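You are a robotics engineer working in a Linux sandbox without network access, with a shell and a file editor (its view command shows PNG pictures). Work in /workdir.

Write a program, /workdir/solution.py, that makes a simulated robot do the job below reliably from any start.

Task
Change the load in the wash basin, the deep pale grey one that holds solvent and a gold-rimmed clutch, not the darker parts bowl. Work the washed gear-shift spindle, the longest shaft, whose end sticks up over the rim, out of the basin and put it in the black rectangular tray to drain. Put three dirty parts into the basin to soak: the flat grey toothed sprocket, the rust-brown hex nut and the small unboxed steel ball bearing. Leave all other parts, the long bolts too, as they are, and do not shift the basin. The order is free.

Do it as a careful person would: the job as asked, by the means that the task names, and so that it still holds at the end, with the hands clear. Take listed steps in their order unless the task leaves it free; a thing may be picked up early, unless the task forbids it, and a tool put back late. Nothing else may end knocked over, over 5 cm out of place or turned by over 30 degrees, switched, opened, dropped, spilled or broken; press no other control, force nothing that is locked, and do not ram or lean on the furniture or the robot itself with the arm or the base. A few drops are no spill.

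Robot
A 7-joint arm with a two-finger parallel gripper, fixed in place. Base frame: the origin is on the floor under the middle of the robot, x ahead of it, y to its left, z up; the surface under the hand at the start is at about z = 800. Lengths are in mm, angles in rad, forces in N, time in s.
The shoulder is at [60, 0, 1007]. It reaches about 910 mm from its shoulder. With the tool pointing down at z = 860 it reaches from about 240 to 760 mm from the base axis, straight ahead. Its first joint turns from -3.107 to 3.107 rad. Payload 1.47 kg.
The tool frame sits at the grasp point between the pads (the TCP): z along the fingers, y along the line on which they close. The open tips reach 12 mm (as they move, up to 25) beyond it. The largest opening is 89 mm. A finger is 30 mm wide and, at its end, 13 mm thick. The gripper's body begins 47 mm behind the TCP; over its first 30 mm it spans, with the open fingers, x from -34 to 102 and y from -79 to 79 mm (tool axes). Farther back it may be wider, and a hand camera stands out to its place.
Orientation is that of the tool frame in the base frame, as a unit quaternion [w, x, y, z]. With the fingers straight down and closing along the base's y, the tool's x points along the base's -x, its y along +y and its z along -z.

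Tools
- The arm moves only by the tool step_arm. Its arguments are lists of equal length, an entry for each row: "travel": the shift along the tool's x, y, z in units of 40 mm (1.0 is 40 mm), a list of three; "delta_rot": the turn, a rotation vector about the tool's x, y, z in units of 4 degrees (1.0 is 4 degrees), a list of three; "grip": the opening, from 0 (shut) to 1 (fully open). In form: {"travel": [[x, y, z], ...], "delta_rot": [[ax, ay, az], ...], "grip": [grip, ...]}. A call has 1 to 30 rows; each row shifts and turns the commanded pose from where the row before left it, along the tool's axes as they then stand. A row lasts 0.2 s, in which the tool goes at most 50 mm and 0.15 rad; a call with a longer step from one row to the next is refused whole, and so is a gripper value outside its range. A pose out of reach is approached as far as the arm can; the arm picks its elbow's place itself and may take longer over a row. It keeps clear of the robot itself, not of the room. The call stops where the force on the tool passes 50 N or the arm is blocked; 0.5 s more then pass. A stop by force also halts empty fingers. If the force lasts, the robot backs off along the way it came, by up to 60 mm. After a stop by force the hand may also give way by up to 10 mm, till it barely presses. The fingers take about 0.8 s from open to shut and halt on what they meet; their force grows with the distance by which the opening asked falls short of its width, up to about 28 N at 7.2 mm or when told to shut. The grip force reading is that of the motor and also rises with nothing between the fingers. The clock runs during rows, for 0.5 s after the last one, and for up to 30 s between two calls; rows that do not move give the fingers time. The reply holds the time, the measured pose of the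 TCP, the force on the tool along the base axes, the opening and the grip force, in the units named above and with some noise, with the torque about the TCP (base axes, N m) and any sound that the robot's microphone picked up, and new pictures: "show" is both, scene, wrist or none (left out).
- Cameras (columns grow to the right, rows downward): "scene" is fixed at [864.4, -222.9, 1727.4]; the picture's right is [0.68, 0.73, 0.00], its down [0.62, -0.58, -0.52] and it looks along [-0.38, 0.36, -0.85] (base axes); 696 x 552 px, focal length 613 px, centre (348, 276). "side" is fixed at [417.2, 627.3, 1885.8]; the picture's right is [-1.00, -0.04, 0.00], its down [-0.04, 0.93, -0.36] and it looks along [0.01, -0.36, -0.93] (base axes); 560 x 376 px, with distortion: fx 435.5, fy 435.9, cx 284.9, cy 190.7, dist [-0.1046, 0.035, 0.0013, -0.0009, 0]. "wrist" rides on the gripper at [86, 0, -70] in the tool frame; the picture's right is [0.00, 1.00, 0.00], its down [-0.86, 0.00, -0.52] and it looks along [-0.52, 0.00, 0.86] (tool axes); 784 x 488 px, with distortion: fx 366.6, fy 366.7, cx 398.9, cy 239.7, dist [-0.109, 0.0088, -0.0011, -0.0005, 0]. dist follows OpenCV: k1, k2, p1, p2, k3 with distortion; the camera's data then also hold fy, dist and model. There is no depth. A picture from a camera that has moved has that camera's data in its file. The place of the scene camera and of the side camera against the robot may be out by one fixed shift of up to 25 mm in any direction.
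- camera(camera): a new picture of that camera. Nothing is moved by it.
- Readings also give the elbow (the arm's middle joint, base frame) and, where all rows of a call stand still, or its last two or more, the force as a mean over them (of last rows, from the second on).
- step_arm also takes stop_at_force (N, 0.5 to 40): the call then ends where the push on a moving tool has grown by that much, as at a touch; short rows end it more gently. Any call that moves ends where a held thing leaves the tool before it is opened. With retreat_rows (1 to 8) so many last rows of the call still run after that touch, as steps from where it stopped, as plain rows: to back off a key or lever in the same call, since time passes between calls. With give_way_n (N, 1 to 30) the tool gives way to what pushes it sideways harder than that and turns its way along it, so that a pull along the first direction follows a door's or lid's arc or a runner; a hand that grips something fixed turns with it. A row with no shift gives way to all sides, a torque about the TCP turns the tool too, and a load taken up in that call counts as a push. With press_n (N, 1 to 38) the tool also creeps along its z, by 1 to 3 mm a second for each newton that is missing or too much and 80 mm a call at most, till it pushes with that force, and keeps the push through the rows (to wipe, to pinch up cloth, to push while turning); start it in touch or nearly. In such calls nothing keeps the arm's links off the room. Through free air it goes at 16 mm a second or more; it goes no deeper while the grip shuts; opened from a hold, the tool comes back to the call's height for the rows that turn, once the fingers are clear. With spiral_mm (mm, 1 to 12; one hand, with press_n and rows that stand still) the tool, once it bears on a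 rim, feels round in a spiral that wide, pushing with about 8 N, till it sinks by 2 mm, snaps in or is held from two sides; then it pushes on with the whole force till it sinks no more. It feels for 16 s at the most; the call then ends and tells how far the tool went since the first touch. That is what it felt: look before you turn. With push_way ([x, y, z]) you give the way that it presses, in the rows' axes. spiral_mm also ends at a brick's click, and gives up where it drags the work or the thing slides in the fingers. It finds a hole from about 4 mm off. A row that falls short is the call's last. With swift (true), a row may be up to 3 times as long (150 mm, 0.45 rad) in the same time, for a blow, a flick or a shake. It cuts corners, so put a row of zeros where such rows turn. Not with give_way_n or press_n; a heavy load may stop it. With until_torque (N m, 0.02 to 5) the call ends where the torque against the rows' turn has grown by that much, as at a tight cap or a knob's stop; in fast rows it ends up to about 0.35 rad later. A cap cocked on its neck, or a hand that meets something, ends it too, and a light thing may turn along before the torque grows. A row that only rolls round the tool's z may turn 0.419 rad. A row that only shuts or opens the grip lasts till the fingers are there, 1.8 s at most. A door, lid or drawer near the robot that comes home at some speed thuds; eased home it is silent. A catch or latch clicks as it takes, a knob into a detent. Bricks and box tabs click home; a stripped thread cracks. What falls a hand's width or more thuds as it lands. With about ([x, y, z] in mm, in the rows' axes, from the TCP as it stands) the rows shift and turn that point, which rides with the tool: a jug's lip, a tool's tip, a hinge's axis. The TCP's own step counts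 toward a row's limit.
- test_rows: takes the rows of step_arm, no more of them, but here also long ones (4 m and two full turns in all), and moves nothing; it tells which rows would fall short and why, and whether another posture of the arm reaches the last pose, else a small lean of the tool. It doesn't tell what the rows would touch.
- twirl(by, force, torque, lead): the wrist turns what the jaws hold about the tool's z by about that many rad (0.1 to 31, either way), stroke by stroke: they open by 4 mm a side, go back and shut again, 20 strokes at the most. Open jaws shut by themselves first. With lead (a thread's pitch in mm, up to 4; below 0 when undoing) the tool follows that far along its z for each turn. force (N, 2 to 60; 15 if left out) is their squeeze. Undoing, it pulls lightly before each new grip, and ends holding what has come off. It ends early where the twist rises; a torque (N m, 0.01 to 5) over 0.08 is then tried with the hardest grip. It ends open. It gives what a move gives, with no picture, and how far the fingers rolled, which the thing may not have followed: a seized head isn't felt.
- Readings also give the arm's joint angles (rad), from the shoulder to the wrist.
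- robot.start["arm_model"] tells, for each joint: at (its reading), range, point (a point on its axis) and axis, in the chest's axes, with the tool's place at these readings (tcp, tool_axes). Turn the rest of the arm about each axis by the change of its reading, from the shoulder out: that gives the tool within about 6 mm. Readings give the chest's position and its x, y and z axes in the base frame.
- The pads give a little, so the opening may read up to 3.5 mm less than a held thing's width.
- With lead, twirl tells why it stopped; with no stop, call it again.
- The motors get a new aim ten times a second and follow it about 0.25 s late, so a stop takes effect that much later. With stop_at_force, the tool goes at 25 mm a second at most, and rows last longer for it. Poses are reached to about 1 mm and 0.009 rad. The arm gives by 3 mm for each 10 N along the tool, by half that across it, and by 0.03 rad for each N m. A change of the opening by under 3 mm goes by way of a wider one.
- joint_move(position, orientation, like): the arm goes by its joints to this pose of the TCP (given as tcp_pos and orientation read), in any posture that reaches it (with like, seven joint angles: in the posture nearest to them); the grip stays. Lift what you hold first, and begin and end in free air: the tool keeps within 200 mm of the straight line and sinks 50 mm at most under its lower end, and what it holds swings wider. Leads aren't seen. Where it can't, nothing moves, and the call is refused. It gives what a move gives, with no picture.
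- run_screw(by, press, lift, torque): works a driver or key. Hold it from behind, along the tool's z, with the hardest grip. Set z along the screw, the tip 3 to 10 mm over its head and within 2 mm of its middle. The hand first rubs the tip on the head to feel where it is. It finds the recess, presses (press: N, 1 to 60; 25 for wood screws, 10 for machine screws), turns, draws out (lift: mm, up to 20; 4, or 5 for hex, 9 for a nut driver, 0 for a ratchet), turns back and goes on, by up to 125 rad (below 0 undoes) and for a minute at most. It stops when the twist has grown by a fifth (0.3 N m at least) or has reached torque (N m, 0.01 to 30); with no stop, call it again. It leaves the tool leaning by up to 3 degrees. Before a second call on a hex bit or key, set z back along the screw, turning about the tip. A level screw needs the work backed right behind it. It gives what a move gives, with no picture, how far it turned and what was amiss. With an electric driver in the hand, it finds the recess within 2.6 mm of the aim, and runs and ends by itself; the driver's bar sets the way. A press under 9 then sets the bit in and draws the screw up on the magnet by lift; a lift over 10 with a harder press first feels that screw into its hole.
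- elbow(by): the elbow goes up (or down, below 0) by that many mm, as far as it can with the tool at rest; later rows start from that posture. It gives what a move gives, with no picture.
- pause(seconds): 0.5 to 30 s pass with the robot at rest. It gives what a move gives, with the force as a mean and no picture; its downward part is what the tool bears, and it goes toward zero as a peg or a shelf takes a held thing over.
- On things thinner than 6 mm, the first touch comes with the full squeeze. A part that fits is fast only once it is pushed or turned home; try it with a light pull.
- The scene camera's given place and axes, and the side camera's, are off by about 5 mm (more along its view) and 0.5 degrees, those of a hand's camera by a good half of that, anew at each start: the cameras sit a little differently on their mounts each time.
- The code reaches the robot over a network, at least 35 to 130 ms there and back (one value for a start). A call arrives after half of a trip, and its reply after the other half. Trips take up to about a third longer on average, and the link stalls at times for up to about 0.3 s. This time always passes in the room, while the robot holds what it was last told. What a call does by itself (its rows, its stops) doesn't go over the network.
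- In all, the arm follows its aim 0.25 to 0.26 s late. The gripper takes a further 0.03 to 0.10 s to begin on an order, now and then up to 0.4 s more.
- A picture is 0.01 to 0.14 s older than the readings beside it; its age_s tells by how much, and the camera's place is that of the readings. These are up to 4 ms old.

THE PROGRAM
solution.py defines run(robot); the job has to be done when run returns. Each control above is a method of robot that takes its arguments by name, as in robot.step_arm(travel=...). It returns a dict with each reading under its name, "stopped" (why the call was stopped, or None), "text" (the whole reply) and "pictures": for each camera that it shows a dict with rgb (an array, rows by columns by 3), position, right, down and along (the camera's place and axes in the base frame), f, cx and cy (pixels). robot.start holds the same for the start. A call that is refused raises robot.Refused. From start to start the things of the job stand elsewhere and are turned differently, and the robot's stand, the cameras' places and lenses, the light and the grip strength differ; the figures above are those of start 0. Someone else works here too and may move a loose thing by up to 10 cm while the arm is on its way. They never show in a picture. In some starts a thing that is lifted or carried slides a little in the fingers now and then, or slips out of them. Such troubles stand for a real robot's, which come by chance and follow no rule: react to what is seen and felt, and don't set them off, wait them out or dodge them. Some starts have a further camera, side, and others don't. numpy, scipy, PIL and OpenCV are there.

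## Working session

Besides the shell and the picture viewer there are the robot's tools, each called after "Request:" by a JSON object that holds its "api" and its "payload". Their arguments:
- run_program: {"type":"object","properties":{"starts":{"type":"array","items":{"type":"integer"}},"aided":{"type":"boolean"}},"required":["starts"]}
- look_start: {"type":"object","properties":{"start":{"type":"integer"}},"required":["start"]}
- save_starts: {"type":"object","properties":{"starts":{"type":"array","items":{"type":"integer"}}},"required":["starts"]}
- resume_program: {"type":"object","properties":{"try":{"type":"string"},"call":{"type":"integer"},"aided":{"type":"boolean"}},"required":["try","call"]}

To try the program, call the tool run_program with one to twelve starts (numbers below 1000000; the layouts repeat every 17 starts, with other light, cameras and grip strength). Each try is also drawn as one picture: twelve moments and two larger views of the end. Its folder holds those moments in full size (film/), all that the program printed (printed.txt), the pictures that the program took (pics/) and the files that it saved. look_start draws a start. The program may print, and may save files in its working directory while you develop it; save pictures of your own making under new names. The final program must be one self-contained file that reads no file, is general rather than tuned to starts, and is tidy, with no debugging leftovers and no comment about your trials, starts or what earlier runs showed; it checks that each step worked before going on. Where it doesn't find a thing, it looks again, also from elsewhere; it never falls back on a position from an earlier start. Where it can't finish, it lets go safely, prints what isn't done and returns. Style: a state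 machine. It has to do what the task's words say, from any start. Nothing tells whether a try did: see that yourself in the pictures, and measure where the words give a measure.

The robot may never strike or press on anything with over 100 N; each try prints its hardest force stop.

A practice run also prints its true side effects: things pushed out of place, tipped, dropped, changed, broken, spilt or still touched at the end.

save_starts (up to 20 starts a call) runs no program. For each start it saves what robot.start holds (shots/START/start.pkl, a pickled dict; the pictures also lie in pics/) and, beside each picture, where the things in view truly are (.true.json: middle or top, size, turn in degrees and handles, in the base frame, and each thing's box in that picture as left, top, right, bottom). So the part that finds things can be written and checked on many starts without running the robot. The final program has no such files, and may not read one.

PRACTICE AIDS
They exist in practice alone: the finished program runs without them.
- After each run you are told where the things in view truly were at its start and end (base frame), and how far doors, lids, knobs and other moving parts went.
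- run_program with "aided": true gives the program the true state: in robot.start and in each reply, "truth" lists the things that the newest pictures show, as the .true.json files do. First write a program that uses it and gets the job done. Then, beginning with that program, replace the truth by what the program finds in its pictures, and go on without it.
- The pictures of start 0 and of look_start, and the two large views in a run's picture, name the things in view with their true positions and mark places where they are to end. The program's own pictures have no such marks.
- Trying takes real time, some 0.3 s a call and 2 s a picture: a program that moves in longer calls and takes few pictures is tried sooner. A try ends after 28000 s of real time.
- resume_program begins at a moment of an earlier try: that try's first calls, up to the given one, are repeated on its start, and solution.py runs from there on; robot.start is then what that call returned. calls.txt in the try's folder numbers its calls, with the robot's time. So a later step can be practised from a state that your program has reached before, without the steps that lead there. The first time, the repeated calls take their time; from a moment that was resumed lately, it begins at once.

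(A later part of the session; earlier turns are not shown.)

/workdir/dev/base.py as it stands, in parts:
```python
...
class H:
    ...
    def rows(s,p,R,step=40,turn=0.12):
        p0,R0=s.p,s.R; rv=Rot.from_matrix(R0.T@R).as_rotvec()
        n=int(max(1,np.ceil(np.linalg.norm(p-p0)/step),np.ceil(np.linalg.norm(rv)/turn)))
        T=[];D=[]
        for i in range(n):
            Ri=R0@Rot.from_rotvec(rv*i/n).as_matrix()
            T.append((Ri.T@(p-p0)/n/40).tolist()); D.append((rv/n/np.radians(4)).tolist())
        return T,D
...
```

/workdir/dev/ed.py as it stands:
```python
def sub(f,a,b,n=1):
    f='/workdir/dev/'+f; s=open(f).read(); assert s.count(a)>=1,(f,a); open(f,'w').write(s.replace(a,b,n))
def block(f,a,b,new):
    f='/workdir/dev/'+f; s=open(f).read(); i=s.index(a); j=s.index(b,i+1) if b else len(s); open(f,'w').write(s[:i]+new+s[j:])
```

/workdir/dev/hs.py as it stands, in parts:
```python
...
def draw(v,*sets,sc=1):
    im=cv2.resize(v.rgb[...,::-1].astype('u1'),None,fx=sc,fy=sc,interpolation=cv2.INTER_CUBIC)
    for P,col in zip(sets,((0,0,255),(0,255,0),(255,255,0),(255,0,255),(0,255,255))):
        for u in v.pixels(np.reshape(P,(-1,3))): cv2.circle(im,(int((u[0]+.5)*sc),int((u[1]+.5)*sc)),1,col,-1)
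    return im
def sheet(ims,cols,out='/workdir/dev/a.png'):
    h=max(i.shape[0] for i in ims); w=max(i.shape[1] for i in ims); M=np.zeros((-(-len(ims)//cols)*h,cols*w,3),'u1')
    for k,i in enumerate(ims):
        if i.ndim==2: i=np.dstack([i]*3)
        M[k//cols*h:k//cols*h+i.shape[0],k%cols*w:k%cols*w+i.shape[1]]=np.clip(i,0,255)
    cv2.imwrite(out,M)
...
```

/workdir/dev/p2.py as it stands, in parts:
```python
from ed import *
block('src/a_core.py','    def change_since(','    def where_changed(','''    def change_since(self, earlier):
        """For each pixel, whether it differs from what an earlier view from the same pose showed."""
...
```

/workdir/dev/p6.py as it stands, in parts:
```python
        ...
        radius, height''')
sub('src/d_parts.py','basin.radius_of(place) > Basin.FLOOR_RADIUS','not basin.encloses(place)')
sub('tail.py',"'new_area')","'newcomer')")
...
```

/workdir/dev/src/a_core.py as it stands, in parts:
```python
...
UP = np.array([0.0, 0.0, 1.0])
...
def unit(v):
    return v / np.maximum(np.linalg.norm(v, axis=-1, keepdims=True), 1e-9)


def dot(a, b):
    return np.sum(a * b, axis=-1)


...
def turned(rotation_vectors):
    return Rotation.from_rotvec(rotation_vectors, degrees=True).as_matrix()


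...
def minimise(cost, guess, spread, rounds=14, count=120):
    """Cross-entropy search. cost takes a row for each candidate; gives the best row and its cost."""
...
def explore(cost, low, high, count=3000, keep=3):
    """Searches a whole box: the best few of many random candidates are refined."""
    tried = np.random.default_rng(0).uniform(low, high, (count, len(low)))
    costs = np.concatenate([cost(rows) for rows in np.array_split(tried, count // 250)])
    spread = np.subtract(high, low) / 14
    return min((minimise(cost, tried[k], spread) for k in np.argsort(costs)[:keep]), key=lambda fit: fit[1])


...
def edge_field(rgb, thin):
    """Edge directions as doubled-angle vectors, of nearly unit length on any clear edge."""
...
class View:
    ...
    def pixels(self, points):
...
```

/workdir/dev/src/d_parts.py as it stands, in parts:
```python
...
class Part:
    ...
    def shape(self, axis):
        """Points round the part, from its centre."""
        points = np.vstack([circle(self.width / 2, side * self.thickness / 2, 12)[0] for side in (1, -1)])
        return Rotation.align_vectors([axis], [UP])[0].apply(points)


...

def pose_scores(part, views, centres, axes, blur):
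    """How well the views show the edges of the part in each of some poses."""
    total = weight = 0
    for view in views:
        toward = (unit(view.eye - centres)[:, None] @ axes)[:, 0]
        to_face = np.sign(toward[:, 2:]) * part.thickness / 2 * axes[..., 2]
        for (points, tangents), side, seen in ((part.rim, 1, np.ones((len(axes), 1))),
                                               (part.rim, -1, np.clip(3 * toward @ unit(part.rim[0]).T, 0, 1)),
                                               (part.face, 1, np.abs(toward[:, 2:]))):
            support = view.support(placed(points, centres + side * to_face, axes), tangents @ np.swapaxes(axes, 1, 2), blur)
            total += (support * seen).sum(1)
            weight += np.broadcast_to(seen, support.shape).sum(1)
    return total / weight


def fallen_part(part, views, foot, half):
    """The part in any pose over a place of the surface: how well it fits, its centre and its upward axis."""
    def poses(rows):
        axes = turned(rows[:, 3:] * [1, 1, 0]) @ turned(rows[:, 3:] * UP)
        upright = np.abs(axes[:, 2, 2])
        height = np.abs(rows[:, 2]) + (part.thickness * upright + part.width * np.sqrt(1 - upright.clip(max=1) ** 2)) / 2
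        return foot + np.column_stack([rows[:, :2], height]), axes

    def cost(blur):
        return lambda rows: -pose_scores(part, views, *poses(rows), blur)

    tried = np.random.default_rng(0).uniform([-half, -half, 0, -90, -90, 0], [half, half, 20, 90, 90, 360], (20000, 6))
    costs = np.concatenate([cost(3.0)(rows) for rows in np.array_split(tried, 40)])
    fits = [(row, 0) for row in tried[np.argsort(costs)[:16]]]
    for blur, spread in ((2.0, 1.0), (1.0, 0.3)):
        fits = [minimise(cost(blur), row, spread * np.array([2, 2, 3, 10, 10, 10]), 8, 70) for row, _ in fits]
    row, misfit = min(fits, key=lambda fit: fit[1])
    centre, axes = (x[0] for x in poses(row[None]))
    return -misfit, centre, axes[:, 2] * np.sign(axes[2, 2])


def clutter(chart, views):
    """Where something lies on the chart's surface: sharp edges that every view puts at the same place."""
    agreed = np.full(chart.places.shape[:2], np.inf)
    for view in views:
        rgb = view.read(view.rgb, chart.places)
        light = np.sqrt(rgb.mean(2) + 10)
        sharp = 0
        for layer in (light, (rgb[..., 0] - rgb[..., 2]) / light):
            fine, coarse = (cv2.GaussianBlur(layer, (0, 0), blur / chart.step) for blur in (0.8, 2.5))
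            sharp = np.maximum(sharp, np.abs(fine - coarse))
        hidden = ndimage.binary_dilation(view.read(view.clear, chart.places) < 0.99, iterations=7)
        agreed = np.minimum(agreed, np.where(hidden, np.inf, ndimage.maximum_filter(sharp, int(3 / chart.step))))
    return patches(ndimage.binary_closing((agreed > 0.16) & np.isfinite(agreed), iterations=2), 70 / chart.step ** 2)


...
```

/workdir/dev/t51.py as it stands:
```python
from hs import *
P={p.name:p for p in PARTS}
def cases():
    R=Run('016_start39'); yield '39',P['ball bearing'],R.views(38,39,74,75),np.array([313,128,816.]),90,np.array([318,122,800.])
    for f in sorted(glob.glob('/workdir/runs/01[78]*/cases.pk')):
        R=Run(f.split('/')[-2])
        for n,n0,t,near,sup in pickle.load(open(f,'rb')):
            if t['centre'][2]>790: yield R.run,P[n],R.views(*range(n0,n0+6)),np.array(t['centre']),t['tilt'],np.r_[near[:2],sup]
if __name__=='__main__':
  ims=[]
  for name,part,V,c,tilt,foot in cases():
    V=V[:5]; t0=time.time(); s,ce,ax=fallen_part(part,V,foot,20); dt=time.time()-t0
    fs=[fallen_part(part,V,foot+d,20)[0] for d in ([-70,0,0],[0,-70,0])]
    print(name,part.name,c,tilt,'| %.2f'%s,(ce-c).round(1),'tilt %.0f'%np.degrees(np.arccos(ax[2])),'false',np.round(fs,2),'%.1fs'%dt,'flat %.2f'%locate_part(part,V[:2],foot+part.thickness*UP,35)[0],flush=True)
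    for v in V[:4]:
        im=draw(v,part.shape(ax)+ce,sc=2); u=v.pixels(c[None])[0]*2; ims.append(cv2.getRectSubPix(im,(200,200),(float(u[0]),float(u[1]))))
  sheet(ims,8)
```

Request:
{"api": "run_program", "payload": {"starts": [1,4,5,8,10], "aided": true}}

```text
start 1: the program ran to its end; ended at 151 s after 95 calls; force stops 0; side effects: none; picture: runs/018_start1/film.png
truly, at the start (base frame, mm): gear-shift spindle middle [842.0, 155.0, 847.0], turned 50.0 degrees; drain tray middle [492.0, 300.0, 833.0], turned 180.0 degrees; front sprocket middle [451.0, 253.0, 812.0], turned -178.0 degrees; wash basin middle [804.0, 155.0, 846.0], turned 90.0 degrees; rusty nut middle [445.0, 169.0, 814.0], turned -178.0 degrees; worn ball bearing middle [316.0, 21.0, 804.0], turned -146.0 degrees; clutch cover middle [510.0, -252.0, 842.0], turned 90.0 degrees; sprocket cover middle [468.0, 0.0, 825.0], turned 90.0 degrees; flat screwdriver middle [225.0, -200.0, 815.0], turned 92.0 degrees; worn ball bearing inner race middle [316.0, 21.0, 804.0], turned to 0.0 degrees (shut 0.0, open 360.0); oil-filter rotor cover middle [695.0, -307.0, 875.0], turned 93.0 degrees; kick-start lever middle [647.0, 1.0, 815.0], turned 90.0 degrees
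truly, at the end (base frame, mm): gear-shift spindle middle [842.0, 155.0, 847.0], turned 50.0 degrees; drain tray middle [492.0, 300.0, 833.0], turned 180.0 degrees; front sprocket middle [451.0, 253.0, 812.0], turned -178.0 degrees; wash basin middle [804.0, 155.0, 846.0], turned 90.0 degrees; rusty nut middle [445.0, 169.0, 814.0], turned -178.0 degrees; worn ball bearing middle [316.0, 21.0, 804.0], turned -146.0 degrees; worn ball bearing inner race middle [316.0, 21.0, 804.0], turned to 0.0 degrees (shut 0.0, open 360.0); sprocket cover middle [467.0, 0.0, 825.0], turned 90.0 degrees; flat screwdriver middle [225.0, -200.0, 815.0], turned 92.0 degrees; long flange bolt middle [502.0, 246.0, 816.0], turned -51.0 degrees; clutch cover middle [510.0, -252.0, 842.0], turned 90.0 degrees; long flange bolt middle [417.0, 334.0, 811.0], turned -110.0 degrees; kick-start lever boss middle [634.0, 114.0, 811.0], turned to -0.0 degrees (shut 0.0, open -95.0); kick-start lever middle [647.0, 1.0, 815.0], turned 90.0 degrees
truly, parts that move: worn ball bearing inner race turns from 0 (shut) to 360 (open) degrees: 0 at the start, 0 to 0 on the way, 0 at the end; kick-start lever boss turns from 0 (shut) to -95 (open) degrees: -0 at the start, -0 to -0 on the way, -0 at the end; caliper slider slides from 0 (shut) to 150 (open) mm: -0 at the start, -0 to -0 on the way, -0 at the end; degreaser bottle trigger turns from 0 (shut) to 20 (open) degrees: -0 at the start, -0 to -0 on the way, -0 at the end; bearing box lid turns from 0 (shut) to 150 (open) degrees: -0 at the start, -0 to -0 on the way, -0 at the end
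0 [316.  21. 804.] 0 op 0.4
1 [316.  21. 804.] 0 op 0.0
2 [316.  21. 804.] 0 op 0.1
3 [316.  21. 804.] 0 op 0.1
4 [316.  21. 804.] 0 op 0.1
5 [316.  21. 804.] 0

start 4: the program ran to its end; ended at 171 s after 102 calls; force stops 0; side effects: none; picture: runs/018_start4/film.png
truly, at the start (base frame, mm): gear-shift spindle middle [842.0, 255.0, 847.0], turned 50.0 degrees; drain tray middle [492.0, 400.0, 833.0], turned 180.0 degrees; front sprocket middle [451.0, 353.0, 812.0], turned -178.0 degrees; wash basin middle [804.0, 255.0, 846.0], turned 90.0 degrees; rusty nut middle [445.0, 269.0, 814.0], turned -178.0 degrees; worn ball bearing middle [319.0, 193.0, 804.0], turned 78.0 degrees; rubber mallet middle [260.0, 420.0, 829.0], turned 94.0 degrees; worn ball bearing inner race middle [319.0, 193.0, 804.0], turned to 0.0 degrees (shut 0.0, open 360.0); long flange bolt middle [417.0, 434.0, 811.0], turned -110.0 degrees
truly, at the end (base frame, mm): gear-shift spindle middle [842.0, 255.0, 847.0], turned 50.0 degrees; drain tray middle [492.0, 400.0, 833.0], turned 180.0 degrees; front sprocket middle [451.0, 353.0, 812.0], turned -178.0 degrees; wash basin middle [804.0, 255.0, 846.0], turned 90.0 degrees; rusty nut middle [445.0, 269.0, 814.0], turned -178.0 degrees; worn ball bearing middle [330.0, 75.0, 804.0], turned -128.0 degrees; worn ball bearing inner race middle [330.0, 75.0, 804.0], turned to -0.3 degrees (shut 0.0, open 360.0); sprocket cover middle [470.0, 101.0, 825.0], turned 91.0 degrees; flat screwdriver middle [225.0, -100.0, 815.0], turned 92.0 degrees; clutch cover middle [510.0, -152.0, 842.0], turned 90.0 degrees; long flange bolt middle [502.0, 346.0, 816.0], turned -51.0 degrees; kick-start lever middle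 [647.0, 101.0, 815.0], turned 90.0 degrees; kick-start lever boss middle [634.0, 214.0, 811.0], turned to -0.0 degrees (shut 0.0, open -95.0); long flange bolt middle [417.0, 434.0, 811.0], turned -110.0 degrees
truly, parts that move: worn ball bearing inner race turns from 0 (shut) to 360 (open) degrees: 0 at the start, -0.3 to 0 on the way, -0.3 at the end; kick-start lever boss turns from 0 (shut) to -95 (open) degrees: -0 at the start, -0 to -0 on the way, -0 at the end; degreaser bottle trigger turns from 0 (shut) to 20 (open) degrees: -0 at the start, -0 to -0 on the way, -0 at the end; caliper slider slides from 0 (shut) to 150 (open) mm: -0 at the start, -0 to -0 on the way, -0 at the end; bearing box lid turns from 0 (shut) to 150 (open) degrees: -0 at the start, -0 to -0 on the way, -0 at the end
0 [319. 193. 804.] 0 op 32.3
1 [330.  75. 804.] 0 op 0.1
2 [330.  75. 804.] 0 op 0.1
3 [330.  75. 804.] 0 op 0.0
4 [330.  75. 804.] 0 op 0.0
5 [330.  75. 804.] 0

start 5: the program ran to its end; ended at 152 s after 95 calls; force stops 0; side effects: none; picture: runs/018_start5/film.png
truly, at the start (base frame, mm): gear-shift spindle middle [842.0, 155.0, 847.0], turned 50.0 degrees; drain tray middle [492.0, 300.0, 833.0], turned 180.0 degrees; front sprocket middle [451.0, 254.0, 812.0], turned -178.0 degrees; wash basin middle [804.0, 156.0, 846.0], turned 90.0 degrees; rusty nut middle [444.0, 170.0, 814.0], turned -178.0 degrees; worn ball bearing middle [309.0, 49.0, 804.0], turned 173.0 degrees; long flange bolt middle [502.0, 246.0, 816.0], turned -51.0 degrees; long flange bolt middle [417.0, 334.0, 811.0], turned -110.0 degrees; worn ball bearing inner race middle [309.0, 49.0, 804.0], turned to 0.0 degrees (shut 0.0, open 360.0); sprocket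 cover middle [468.0, 1.0, 825.0], turned 90.0 degrees; long flange bolt middle [433.0, 411.0, 812.0], turned -92.0 degrees; long flange bolt middle [562.0, 347.0, 820.0], turned -156.0 degrees; rubber mallet middle [260.0, 320.0, 829.0], turned 94.0 degrees
truly, at the end (base frame, mm): gear-shift spindle middle [842.0, 155.0, 847.0], turned 50.0 degrees; drain tray middle [492.0, 300.0, 833.0], turned 180.0 degrees; front sprocket middle [451.0, 254.0, 812.0], turned -178.0 degrees; wash basin middle [804.0, 156.0, 846.0], turned 90.0 degrees; rusty nut middle [444.0, 170.0, 814.0], turned -178.0 degrees; worn ball bearing middle [309.0, 49.0, 804.0], turned 173.0 degrees; worn ball bearing inner race middle [309.0, 49.0, 804.0], turned to 0.0 degrees (shut 0.0, open 360.0); sprocket cover middle [467.0, 1.0, 825.0], turned 90.0 degrees; long flange bolt middle [502.0, 246.0, 816.0], turned -51.0 degrees; flat screwdriver middle [225.0, -200.0, 815.0], turned 92.0 degrees; long flange bolt middle [417.0, 334.0, 811.0], turned -110.0 degrees; clutch cover middle [510.0, -252.0, 842.0], turned 90.0 degrees; kick-start lever boss middle [634.0, 114.0, 811.0], turned to -0.0 degrees (shut 0.0, open -95.0); rubber mallet middle [260.0, 320.0, 829.0], turned 94.0 degrees; kick-start lever middle [647.0, 1.0, 815.0], turned 90.0 degrees; long flange bolt middle [433.0, 411.0, 812.0], turned -92.0 degrees
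truly, parts that move: worn ball bearing inner race turns from 0 (shut) to 360 (open) degrees: 0 at the start, 0 to 0 on the way, 0 at the end; kick-start lever boss turns from 0 (shut) to -95 (open) degrees: -0 at the start, -0 to -0 on the way, -0 at the end; caliper slider slides from 0 (shut) to 150 (open) mm: -0 at the start, -0 to -0 on the way, -0 at the end; bearing box lid turns from 0 (shut) to 150 (open) degrees: -0 at the start, -0 to -0 on the way, -0 at the end; bearing box lid turns from 0 (shut) to 150 (open) degrees: -0 at the start, -0 to -0 on the way, -0 at the end; bearing box lid turns from 0 (shut) to 150 (open) degrees: -0 at the start, -0 to -0 on the way, -0 at the end; degreaser bottle trigger turns from 0 (shut) to 20 (open) degrees: -0 at the start, -0 to -0 on the way, -0 at the end
0 [309.  49. 804.] 0 op 0.0
1 [309.  49. 804.] 0 op 0.0
2 [309.  49. 804.] 0 op 0.1
3 [309.  49. 804.] 0 op 0.0
4 [309.  49. 804.] 0 op 0.1
5 [309.  49. 804.] 0

start 8: the program ran to its end; ended at 181 s after 103 calls; force stops 0; side effects: none; picture: runs/018_start8/film.png
truly, at the start (base frame, mm): gear-shift spindle middle [842.0, 255.0, 847.0], turned 50.0 degrees; drain tray middle [492.0, 400.0, 833.0], turned 180.0 degrees; front sprocket middle [451.0, 354.0, 812.0], turned -178.0 degrees; wash basin middle [804.0, 256.0, 846.0], turned 90.0 degrees; rusty nut middle [444.0, 270.0, 814.0], turned -178.0 degrees; worn ball bearing middle [316.0, 59.0, 804.0], turned 58.0 degrees; long flange bolt middle [502.0, 346.0, 816.0], turned -51.0 degrees; sprocket cover middle [468.0, 101.0, 825.0], turned 90.0 degrees; kick-start lever boss middle [634.0, 214.0, 811.0], turned to -0.0 degrees (shut 0.0, open -95.0); long flange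 bolt middle [417.0, 434.0, 811.0], turned -110.0 degrees; long flange bolt middle [562.0, 447.0, 820.0], turned -156.0 degrees; clutch bolt middle [755.0, 275.0, 862.0], turned 136.0 degrees; clutch bolt middle [785.0, 278.0, 876.0], turned 136.0 degrees; clutch pack spring middle [759.0, 270.0, 853.0], turned 135.0 degrees; clutch bolt middle [758.0, 305.0, 848.0], turned 136.0 degrees; clutch lifter plate middle [772.0, 291.0, 861.0], turned 136.0 degrees
truly, at the end (base frame, mm): gear-shift spindle middle [842.0, 255.0, 847.0], turned 50.0 degrees; drain tray middle [492.0, 400.0, 833.0], turned 180.0 degrees; front sprocket middle [451.0, 354.0, 812.0], turned -178.0 degrees; wash basin middle [804.0, 256.0, 846.0], turned 90.0 degrees; rusty nut middle [444.0, 270.0, 814.0], turned -178.0 degrees; worn ball bearing middle [331.0, 144.0, 804.0], turned -178.0 degrees; worn ball bearing inner race middle [331.0, 144.0, 804.0], turned to -0.0 degrees (shut 0.0, open 360.0); sprocket cover middle [475.0, 101.0, 825.0], turned 89.0 degrees; long flange bolt middle [502.0, 346.0, 816.0], turned -51.0 degrees; flat screwdriver middle [225.0, -100.0, 815.0], turned 92.0 degrees; long flange bolt middle [417.0, 434.0, 811.0], turned -110.0 degrees; clutch cover middle [510.0, -152.0, 842.0], turned 90.0 degrees; kick-start lever boss middle [634.0, 214.0, 811.0], turned to -0.0 degrees (shut 0.0, open -95.0); kick-start lever middle [646.0, 101.0, 815.0], turned 90.0 degrees; rubber mallet middle [260.0, 420.0, 829.0], turned 94.0 degrees; long flange bolt middle [562.0, 447.0, 820.0], turned -156.0 degrees
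truly, parts that move: kick-start lever boss turns from 0 (shut) to -95 (open) degrees: -0 at the start, -0 to -0 on the way, -0 at the end; worn ball bearing inner race turns from 0 (shut) to 360 (open) degrees: 0 at the start, 0 to 0 on the way, -0 at the end; degreaser bottle trigger turns from 0 (shut) to 20 (open) degrees: -0 at the start, -0 to -0 on the way, -0 at the end; caliper slider slides from 0 (shut) to 150 (open) mm: -0 at the start, -0 to -0 on the way, -0 at the end; bearing box lid turns from 0 (shut) to 150 (open) degrees: -0 at the start, -0 to -0 on the way, -0 at the end
0 [316.  59. 804.] 0 op 0.1
1 [235. 114. 804.] 0 op 31.4
2 [331. 144. 804.] 0 op 0.0
3 [331. 144. 804.] 0 op 0.2
4 [331. 144. 804.] 0 op 0.0
5 [331. 144. 804.] 0

start 10: the program ran to its end; ended at 219 s after 134 calls; force stops 0; side effects: none; picture: runs/018_start10/film.png
truly, at the start (base frame, mm): gear-shift spindle middle [842.0, 205.0, 847.0], turned 50.0 degrees; drain tray middle [492.0, 350.0, 833.0], turned 180.0 degrees; front sprocket middle [451.0, 303.0, 812.0], turned -178.0 degrees; wash basin middle [804.0, 205.0, 846.0], turned 90.0 degrees; rusty nut middle [445.0, 219.0, 814.0], turned -178.0 degrees; worn ball bearing middle [292.0, 154.0, 804.0], turned -40.0 degrees; clutch cover middle [510.0, -202.0, 842.0], turned 90.0 degrees; sprocket cover middle [468.0, 50.0, 825.0], turned 90.0 degrees; flat screwdriver middle [225.0, -150.0, 815.0], turned 92.0 degrees; worn ball bearing inner race middle [292.0, 154.0, 804.0], turned to 0.0 degrees (shut 0.0, open 360.0)
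truly, at the end (base frame, mm): gear-shift spindle middle [842.0, 205.0, 847.0], turned 50.0 degrees; drain tray middle [492.0, 350.0, 833.0], turned 180.0 degrees; front sprocket middle [451.0, 303.0, 812.0], turned -178.0 degrees; wash basin middle [804.0, 205.0, 846.0], turned 90.0 degrees; rusty nut middle [444.0, 219.0, 814.0], turned -178.0 degrees; worn ball bearing middle [714.0, 92.0, 804.0], turned -106.0 degrees; clutch bolt middle [755.0, 225.0, 862.0], turned 136.0 degrees; clutch bolt middle [785.0, 228.0, 876.0], turned 136.0 degrees; clutch pack spring middle [759.0, 220.0, 853.0], turned 135.0 degrees; clutch pack spring middle [789.0, 224.0, 867.0], turned 136.0 degrees; clutch lifter plate middle [772.0, 241.0, 861.0], turned 136.0 degrees; clutch pack middle [778.0, 235.0, 849.0], turned 136.0 degrees; clutch bolt middle [758.0, 254.0, 848.0], turned 136.0 degrees; clutch bolt middle [788.0, 258.0, 862.0], turned 136.0 degrees; worn ball bearing inner race middle [714.0, 92.0, 804.0], turned to 6.7 degrees (shut 0.0, open 360.0); kick-start lever boss middle [634.0, 164.0, 811.0], turned to -0.0 degrees (shut 0.0, open -95.0)
truly, parts that move: worn ball bearing inner race turns from 0 (shut) to 360 (open) degrees: 0 at the start, 0 to 6.7 on the way, 6.7 at the end; kick-start lever boss turns from 0 (shut) to -95 (open) degrees: -0 at the start, -0 to -0 on the way, -0 at the end; degreaser bottle trigger turns from 0 (shut) to 20 (open) degrees: -0 at the start, -0 to -0 on the way, -0 at the end; caliper slider slides from 0 (shut) to 150 (open) mm: -0 at the start, -0 to -0 on the way, -0 at the end; bearing box lid turns from 0 (shut) to 150 (open) degrees: -0 at the start, -0 to -0 on the way, -0 at the end
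0 [292. 154. 804.] 0 op 31.8
1 [337.  21. 816.] 90 0.34 op 31.6
2 [467. 435. 826.] 86 0.25 op 31.5
3 [714.  92. 804.] 0 Hindered
4 [714.  92. 804.] 0 Hindered
5 [714.  92. 804.] 0
```

```bash
cd /workdir/dev; cat > t52.py <<'E'
from t51 import *
ims=[]
for name,part,V,c,tilt,foot in cases():
    if part.name=='sprocket': continue
    V=V[:6]; t0=time.time(); s,ce,ax=fallen_part(part,V,foot,20); dt=time.time()-t0
    cost=lambda rows:-pose_scores(part,V,rows[:,:3],Rotation.from_euler('ZY',rows[:,3:],degrees=True).as_matrix(),1.0)
    row,m=explore(cost,np.r_[c-2,0,85],np.r_[c+2,180,95],1000); axt=Rotation.from_euler('ZY',row[3:],degrees=True).as_matrix()
    print(name,part.name,c,tilt,'| %.2f'%s,(ce-c).round(1),'tilt %.0f'%np.degrees(np.arccos(ax[2])),'truth fit %.2f'%-m,row,[round(float(pose_scores(part,[v],row[None,:3],axt[None],1.0)[0]),2) for v in V],flush=True)
    for v in (V+V)[:6]:
        im=draw(v,part.shape(axt[:,2])+row[:3],sc=3); u=v.pixels(c[None])[0]*3; ims.append(cv2.getRectSubPix(im,(240,240),(float(u[0]),float(u[1]))))
    for v in (V+V)[:6]:
        im=cv2.resize(np.linalg.norm(edge_field(v.rgb,True),axis=2)*255,None,fx=3,fy=3); u=v.pixels(c[None])[0]*3; ims.append(cv2.getRectSubPix(im.astype('u1'),(240,240),(float(u[0]),float(u[1]))))
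sheet(ims,6)
E
python t52.py
```

```text
39 ball bearing [313. 128. 816.] 90 | 0.20 [ 8.8 -1.6  2.6] tilt 68 truth fit 0.33 [312.56 128.   815.43 104.68  89.67] [0.31, 0.38, 0.28, 0.36]
018_start10 ball bearing [337.  21. 816.] 90 | 0.38 [-0.3  0.2  0.1] tilt 90 truth fit 0.37 [337.05  21.1  816.15  66.96  89.93] [0.41, 0.39, 0.39, 0.36, 0.38, 0.31]
018_start10 ball bearing [467. 435. 826.] 94 | 0.40 [ 0.   1.1 -1. ] tilt 87 truth fit 0.39 [467.07 436.39 824.96 173.99  92.93] [0.45, 0.41, 0.4, 0.35, 0.39, 0.38]
```

View /workdir/dev/a.png

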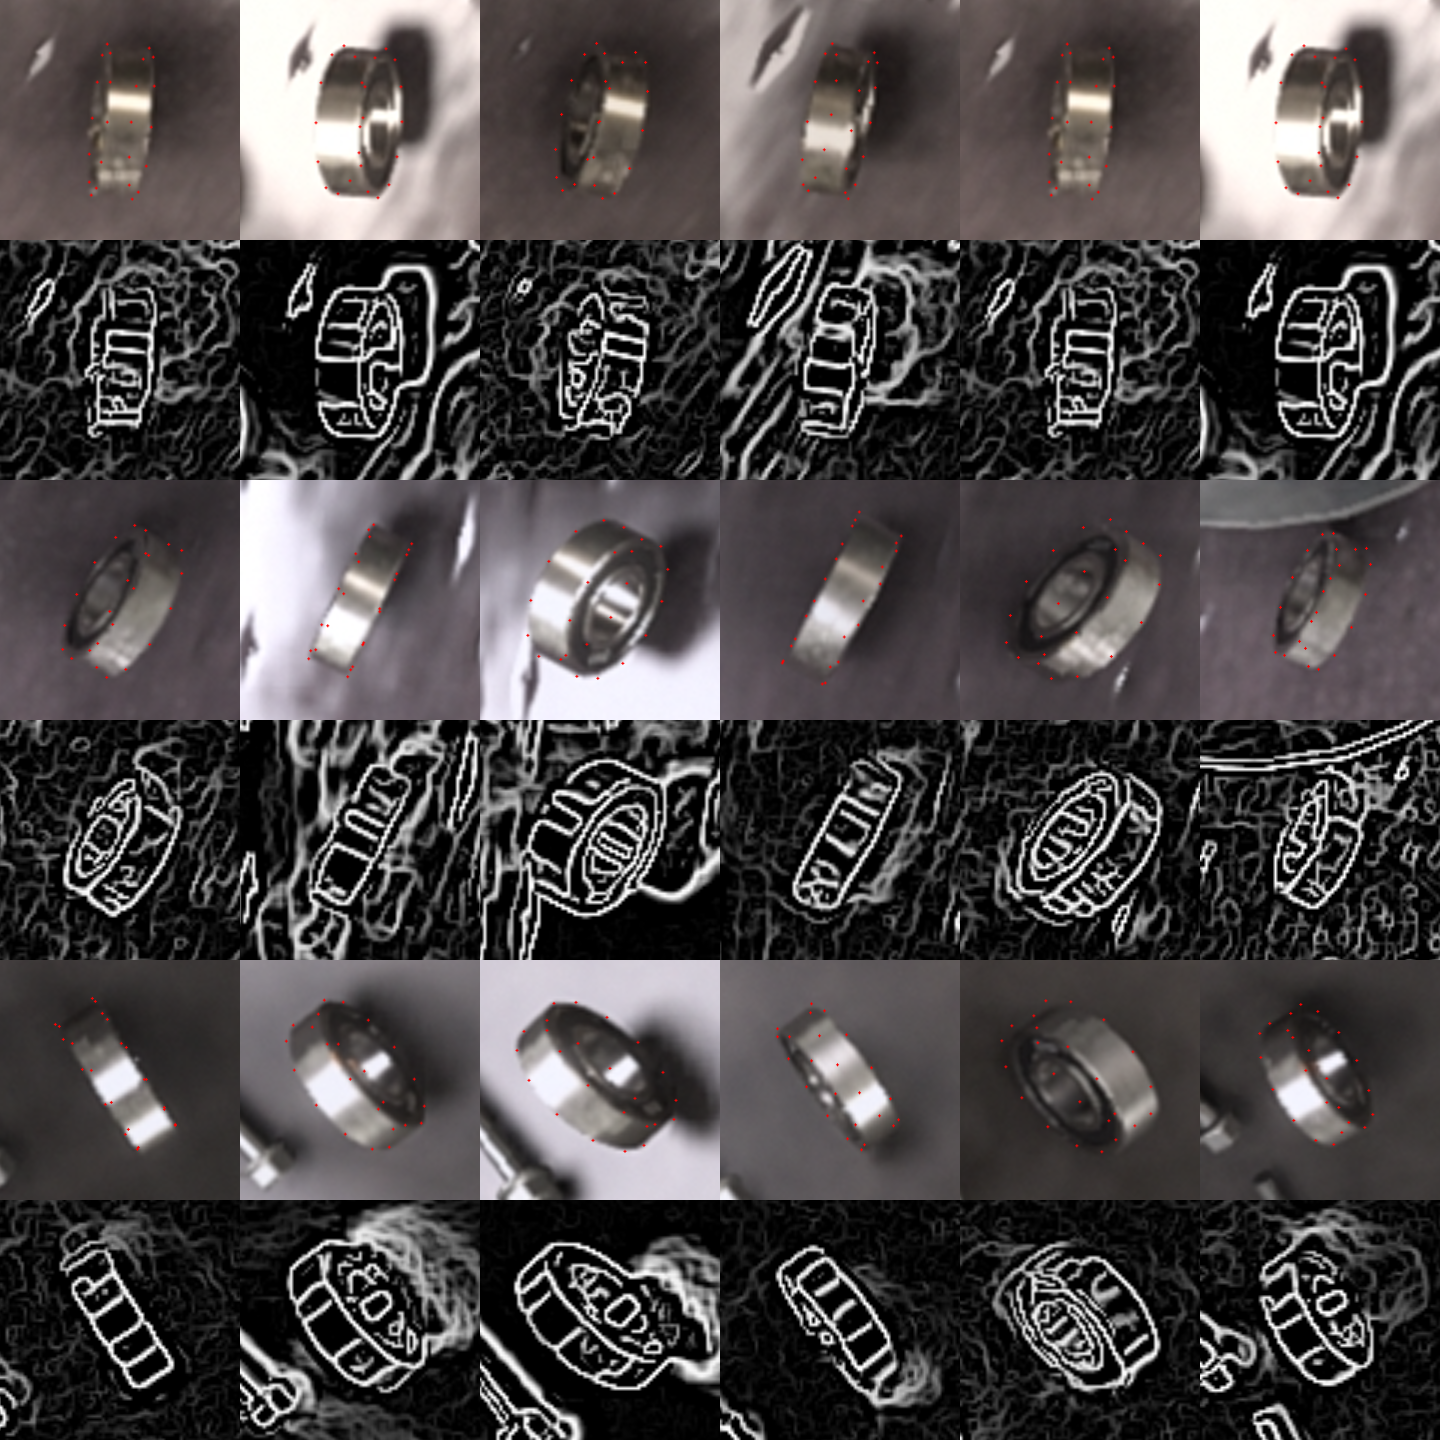

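```bash
cd /workdir/dev; python - <<'E'
from ed import *
f='src/d_parts.py'
block(f,'def pose_scores','def clutter(chart','''def pose_scores(part, views, centres, axes, blur):
    """How well the views show the part in each of some poses: its rims, its near face and the streaks on its side."""
    rim, face = ([vectors @ np.swapaxes(axes, 1, 2) for vectors in outline] for outline in (part.rim, part.face))
    axis = axes[:, None, :, 2]
    total = weight = 0
    for view in views:
        toward = unit(view.eye - centres)[:, None]
        facing, on_side = dot(toward, axis), np.clip(2 * dot(toward, unit(rim[0])), 0, 1)
        to_face = np.sign(facing)[..., None] * part.thickness / 2 * axis
        for (points, tangents), shift, seen in ((rim, to_face, 1), (rim, -to_face, on_side), (face, to_face, np.abs(facing)),
                                                ((rim[0], axis), 0, on_side * (1 - np.abs(facing)))):
            support = view.support(centres[:, None] + shift + points, tangents, blur)
            total += (support * seen).sum(1)
            weight += np.broadcast_to(seen, support.shape).sum(1)
    return total / weight


def fallen_part(part, views, foot, half):
    """The part in any pose over a place of the surface: how well it fits, its centre and its upward axis."""
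    def poses(rows):
        axes = turned(rows[:, 3:] * [1, 1, 0]) @ turned(rows[:, 3:] * UP)
        resting = (part.thickness * np.abs(axes[:, 2, 2]) + part.width * np.hypot(*axes[:, 2, :2].T)) / 2
        return foot + np.column_stack([rows[:, :2], resting + np.abs(rows[:, 2]) - 3]), axes

    def cost(blur):
        return lambda rows: -pose_scores(part, views, *poses(rows), blur)

    random = np.random.default_rng(SEED)
    tried = random.uniform([-half, -half, 0, -90, -90, 0], [half, half, 1, 90, 90, 360], (N, 6))
    tried[:, 2] = 2 + 25 * tried[:, 2] ** 3
    costs = np.concatenate([cost(B0)(rows) for rows in np.array_split(tried, 40)])
    fits = list(zip(tried, costs))
    for keep, blur, spread in ((K0, 2.0, 1.0), (4, 1.0, 0.4)):
        fits = [minimise(cost(blur), row, spread * np.array([2.5, 2.5, 2.5, 12, 12, 10]), 8, 70)
                for row, _ in sorted(fits, key=lambda fit: fit[1])[:keep]]
    row, misfit = min(fits, key=lambda fit: fit[1])
    centre, axes = (x[0] for x in poses(row[None]))
    return -misfit, centre, axes[:, 2] * np.sign(axes[2, 2])


''')
E
cat > t53.py <<'E'
from t51 import *
import hs
hs.N,hs.B0,hs.K0=eval(sys.argv[1]); rnd=np.random.default_rng(0)
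for name,part,V,c,tilt,foot in cases():
    if part.name=='sprocket' and 'start5' not in name and tilt!=65: continue
    if len(V)>4: V=V[2:6]
    out=[]; t0=time.time()
    for k in range(4):
        hs.SEED=k; s,ce,ax=fallen_part(part,V,foot+np.r_[rnd.normal(0,4,2),0],22); out.append('%.2f/%.0f'%(s,np.linalg.norm(ce-c)))
    fs=[fallen_part(part,V,foot+d,22)[0] for d in ([-80,0,0],[0,-80,0],[0,80,0])]
    print(sys.argv[1],name,part.name,tilt,out,'false',np.round(fs,2),'%.1fs'%((time.time()-t0)/7),flush=True)
E
python t53.py "15000,3.,16" > /tmp/a.txt & python t53.py "15000,2.,16" > /tmp/b.txt; wait; cat /tmp/a.txt /tmp/b.txt
```

```text
Traceback (most recent call last):
  File "/workdir/dev/t53.py", line 9, in <module>
    hs.SEED=k; s,ce,ax=fallen_part(part,V,foot+np.r_[rnd.normal(0,4,2),0],22); out.append('%.2f/%.0f'%(s,np.linalg.norm(ce-c)))
                       ~~~~~~~~~~~^^^^^^^^^^^^^^^^^^^^^^^^^^^^^^^^^^^^^^^^^^^
  File "/workdir/dev/src/d_parts.py", line 168, in fallen_part
    costs = np.concatenate([cost(B0)(rows) for rows in np.array_split(tried, 40)])
                            ~~~~~~~~^^^^^^
  File "/workdir/dev/src/d_parts.py", line 163, in <lambda>
    return lambda rows: -pose_scores(part, views, *poses(rows), blur)
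                         ~~~~~~~~~~~^^^^^^^^^^^^^^^^^^^^^^^^^^^^^^^^^
  File "/workdir/dev/src/d_parts.py", line 151, in pose_scores
    weight += np.broadcast_to(seen, support.shape).sum(1)
numpy._core._exceptions._UFuncOutputCastingError: Cannot cast ufunc 'add' output from dtype('float64') to dtype('int64') with casting rule 'same_kind'
Traceback (most recent call last):
  File "/workdir/dev/t53.py", line 9, in <module>
    hs.SEED=k; s,ce,ax=fallen_part(part,V,foot+np.r_[rnd.normal(0,4,2),0],22); out.append('%.2f/%.0f'%(s,np.linalg.norm(ce-c)))
                       ~~~~~~~~~~~^^^^^^^^^^^^^^^^^^^^^^^^^^^^^^^^^^^^^^^^^^^
  File "/workdir/dev/src/d_parts.py", line 168, in fallen_part
    costs = np.concatenate([cost(B0)(rows) for rows in np.array_split(tried, 40)])
                            ~~~~~~~~^^^^^^
  File "/workdir/dev/src/d_parts.py", line 163, in <lambda>
    return lambda rows: -pose_scores(part, views, *poses(rows), blur)
                         ~~~~~~~~~~~^^^^^^^^^^^^^^^^^^^^^^^^^^^^^^^^^
  File "/workdir/dev/src/d_parts.py", line 151, in pose_scores
    weight += np.broadcast_to(seen, support.shape).sum(1)
numpy._core._exceptions._UFuncOutputCastingError: Cannot cast ufunc 'add' output from dtype('float64') to dtype('int64') with casting rule 'same_kind'
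```

```bash
cd /workdir/dev; sed -i 's/((rim, to_face, 1), (rim/((rim, to_face, 1.0), (rim/' src/d_parts.py; python t53.py "15000,3.,16" > /tmp/a.txt 2>&1 & python t53.py "15000,2.,16" > /tmp/b.txt 2>&1; wait; cat /tmp/a.txt /tmp/b.txt
```

```text
15000,3.,16 39 ball bearing 90 ['0.34/1', '0.34/1', '0.19/9', '0.34/1'] false [0.28 0.11 0.55] 8.9s
15000,3.,16 017_start5 sprocket 171 ['0.32/3', '0.32/3', '0.32/3', '0.32/3'] false [0.17 0.18 0.19] 13.7s
15000,3.,16 017_start7 sprocket 65 ['0.32/2', '0.32/1', '0.32/1', '0.32/1'] false [0.12 0.17 0.31] 10.3s
15000,3.,16 018_start10 ball bearing 90 ['0.37/0', '0.37/0', '0.37/0', '0.37/0'] false [0.12 0.12 0.2 ] 7.5s
15000,3.,16 018_start10 ball bearing 94 ['0.40/1', '0.40/1', '0.40/1', '0.40/1'] false [0.19 0.19 0.25] 7.2s
15000,2.,16 39 ball bearing 90 ['0.34/1', '0.34/1', '0.19/9', '0.34/1'] false [0.28 0.11 0.55] 7.9s
15000,2.,16 017_start5 sprocket 171 ['0.32/3', '0.32/3', '0.32/3', '0.32/3'] false [0.14 0.18 0.19] 12.8s
15000,2.,16 017_start7 sprocket 65 ['0.32/2', '0.32/1', '0.32/1', '0.32/1'] false [0.12 0.17 0.31] 9.5s
15000,2.,16 018_start10 ball bearing 90 ['0.37/0', '0.37/0', '0.37/0', '0.37/0'] false [0.12 0.12 0.2 ] 6.5s
15000,2.,16 018_start10 ball bearing 94 ['0.40/1', '0.40/1', '0.40/1', '0.40/1'] false [0.23 0.19 0.25] 6.4s
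```

```bash
cd /workdir/dev; python - <<'E'
from ed import *
f='src/d_parts.py'
block(f,'def pose_scores','def fallen_part','''def pose_scores(part, views, centres, axes, blur):
    """How well the views show the part in each of some poses: its rims, its near face and the streaks on its side.

    Edges must show both lengthwise and crosswise, which those of a long, straight thing do not.
    """
    rim, face = ([vectors @ np.swapaxes(axes, 1, 2) for vectors in outline] for outline in (part.rim, part.face))
    axis = axes[:, None, :, 2]
    total = weight = 0
    for view in views:
        toward = unit(view.eye - centres)[:, None]
        facing, on_side = dot(toward, axis), np.clip(2 * dot(toward, unit(rim[0])), 0, 1)
        to_face, lengthwise = np.sign(facing)[..., None] * part.thickness / 2 * axis, unit(np.cross(axis, toward))
        for (points, tangents), shift, seen in ((rim, to_face, 1), (rim, -to_face, on_side), (face, to_face, np.abs(facing)),
                                                ((rim[0], axis), 0, on_side * (1 - np.abs(facing)))):
            share = dot(tangents, lengthwise) ** 2 / (1.001 - dot(tangents, toward) ** 2)
            weights = np.stack([share, 1 - share]) * seen
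            total += (weights * view.support(centres[:, None] + shift + points, tangents, blur)).sum(-1)
            weight += weights.sum(-1)
    return MIX * (total / weight).min(0) + (1 - MIX) * (total / weight).mean(0)


''')
sub('src/a_core.py','    return np.sum(a * b, axis=-1)','    return np.einsum("...i,...i->...", a, b)')
sub('src/a_core.py','    return v / np.maximum(np.linalg.norm(v, axis=-1, keepdims=True), 1e-9)','    return v / np.maximum(np.sqrt(dot(v, v)), 1e-9)[..., None]')
E
sed -i 's/hs.N,hs.B0,hs.K0=/hs.N,hs.B0,hs.K0,hs.MIX=/' t53.py
python t53.py "15000,2.5,20,0.5" > /tmp/a.txt 2>&1 & python t53.py "15000,2.5,20,1" > /tmp/b.txt 2>&1; wait; cat /tmp/a.txt /tmp/b.txt
```

```text
15000,2.5,20,0.5 39 ball bearing 90 ['0.31/0', '0.31/1', '0.18/9', '0.30/1'] false [0.09 0.07 0.2 ] 12.0s
15000,2.5,20,0.5 017_start5 sprocket 171 ['0.31/3', '0.31/3', '0.31/3', '0.31/3'] false [0.05 0.08 0.11] 14.5s
15000,2.5,20,0.5 017_start7 sprocket 65 ['0.26/2', '0.26/2', '0.26/2', '0.17/4'] false [0.07 0.1  0.11] 14.5s
15000,2.5,20,0.5 018_start10 ball bearing 90 ['0.35/1', '0.35/1', '0.35/0', '0.35/1'] false [0.07 0.07 0.15] 9.2s
15000,2.5,20,0.5 018_start10 ball bearing 94 ['0.37/1', '0.37/2', '0.37/2', '0.37/2'] false [0.11 0.16 0.1 ] 8.6s
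15000,2.5,20,1 39 ball bearing 90 ['0.30/0', '0.30/1', '0.30/1', '0.30/1'] false [0.09 0.07 0.17] 11.8s
15000,2.5,20,1 017_start5 sprocket 171 ['0.31/3', '0.31/3', '0.31/3', '0.31/3'] false [0.04 0.07 0.1 ] 14.5s
15000,2.5,20,1 017_start7 sprocket 65 ['0.24/2', '0.10/8', '0.10/8', '0.10/3'] false [0.07 0.1  0.08] 14.6s
15000,2.5,20,1 018_start10 ball bearing 90 ['0.35/1', '0.35/1', '0.35/1', '0.35/1'] false [0.06 0.07 0.15] 9.1s
15000,2.5,20,1 018_start10 ball bearing 94 ['0.35/1', '0.35/1', '0.35/2', '0.35/2'] false [0.09 0.13 0.09] 8.8s
```

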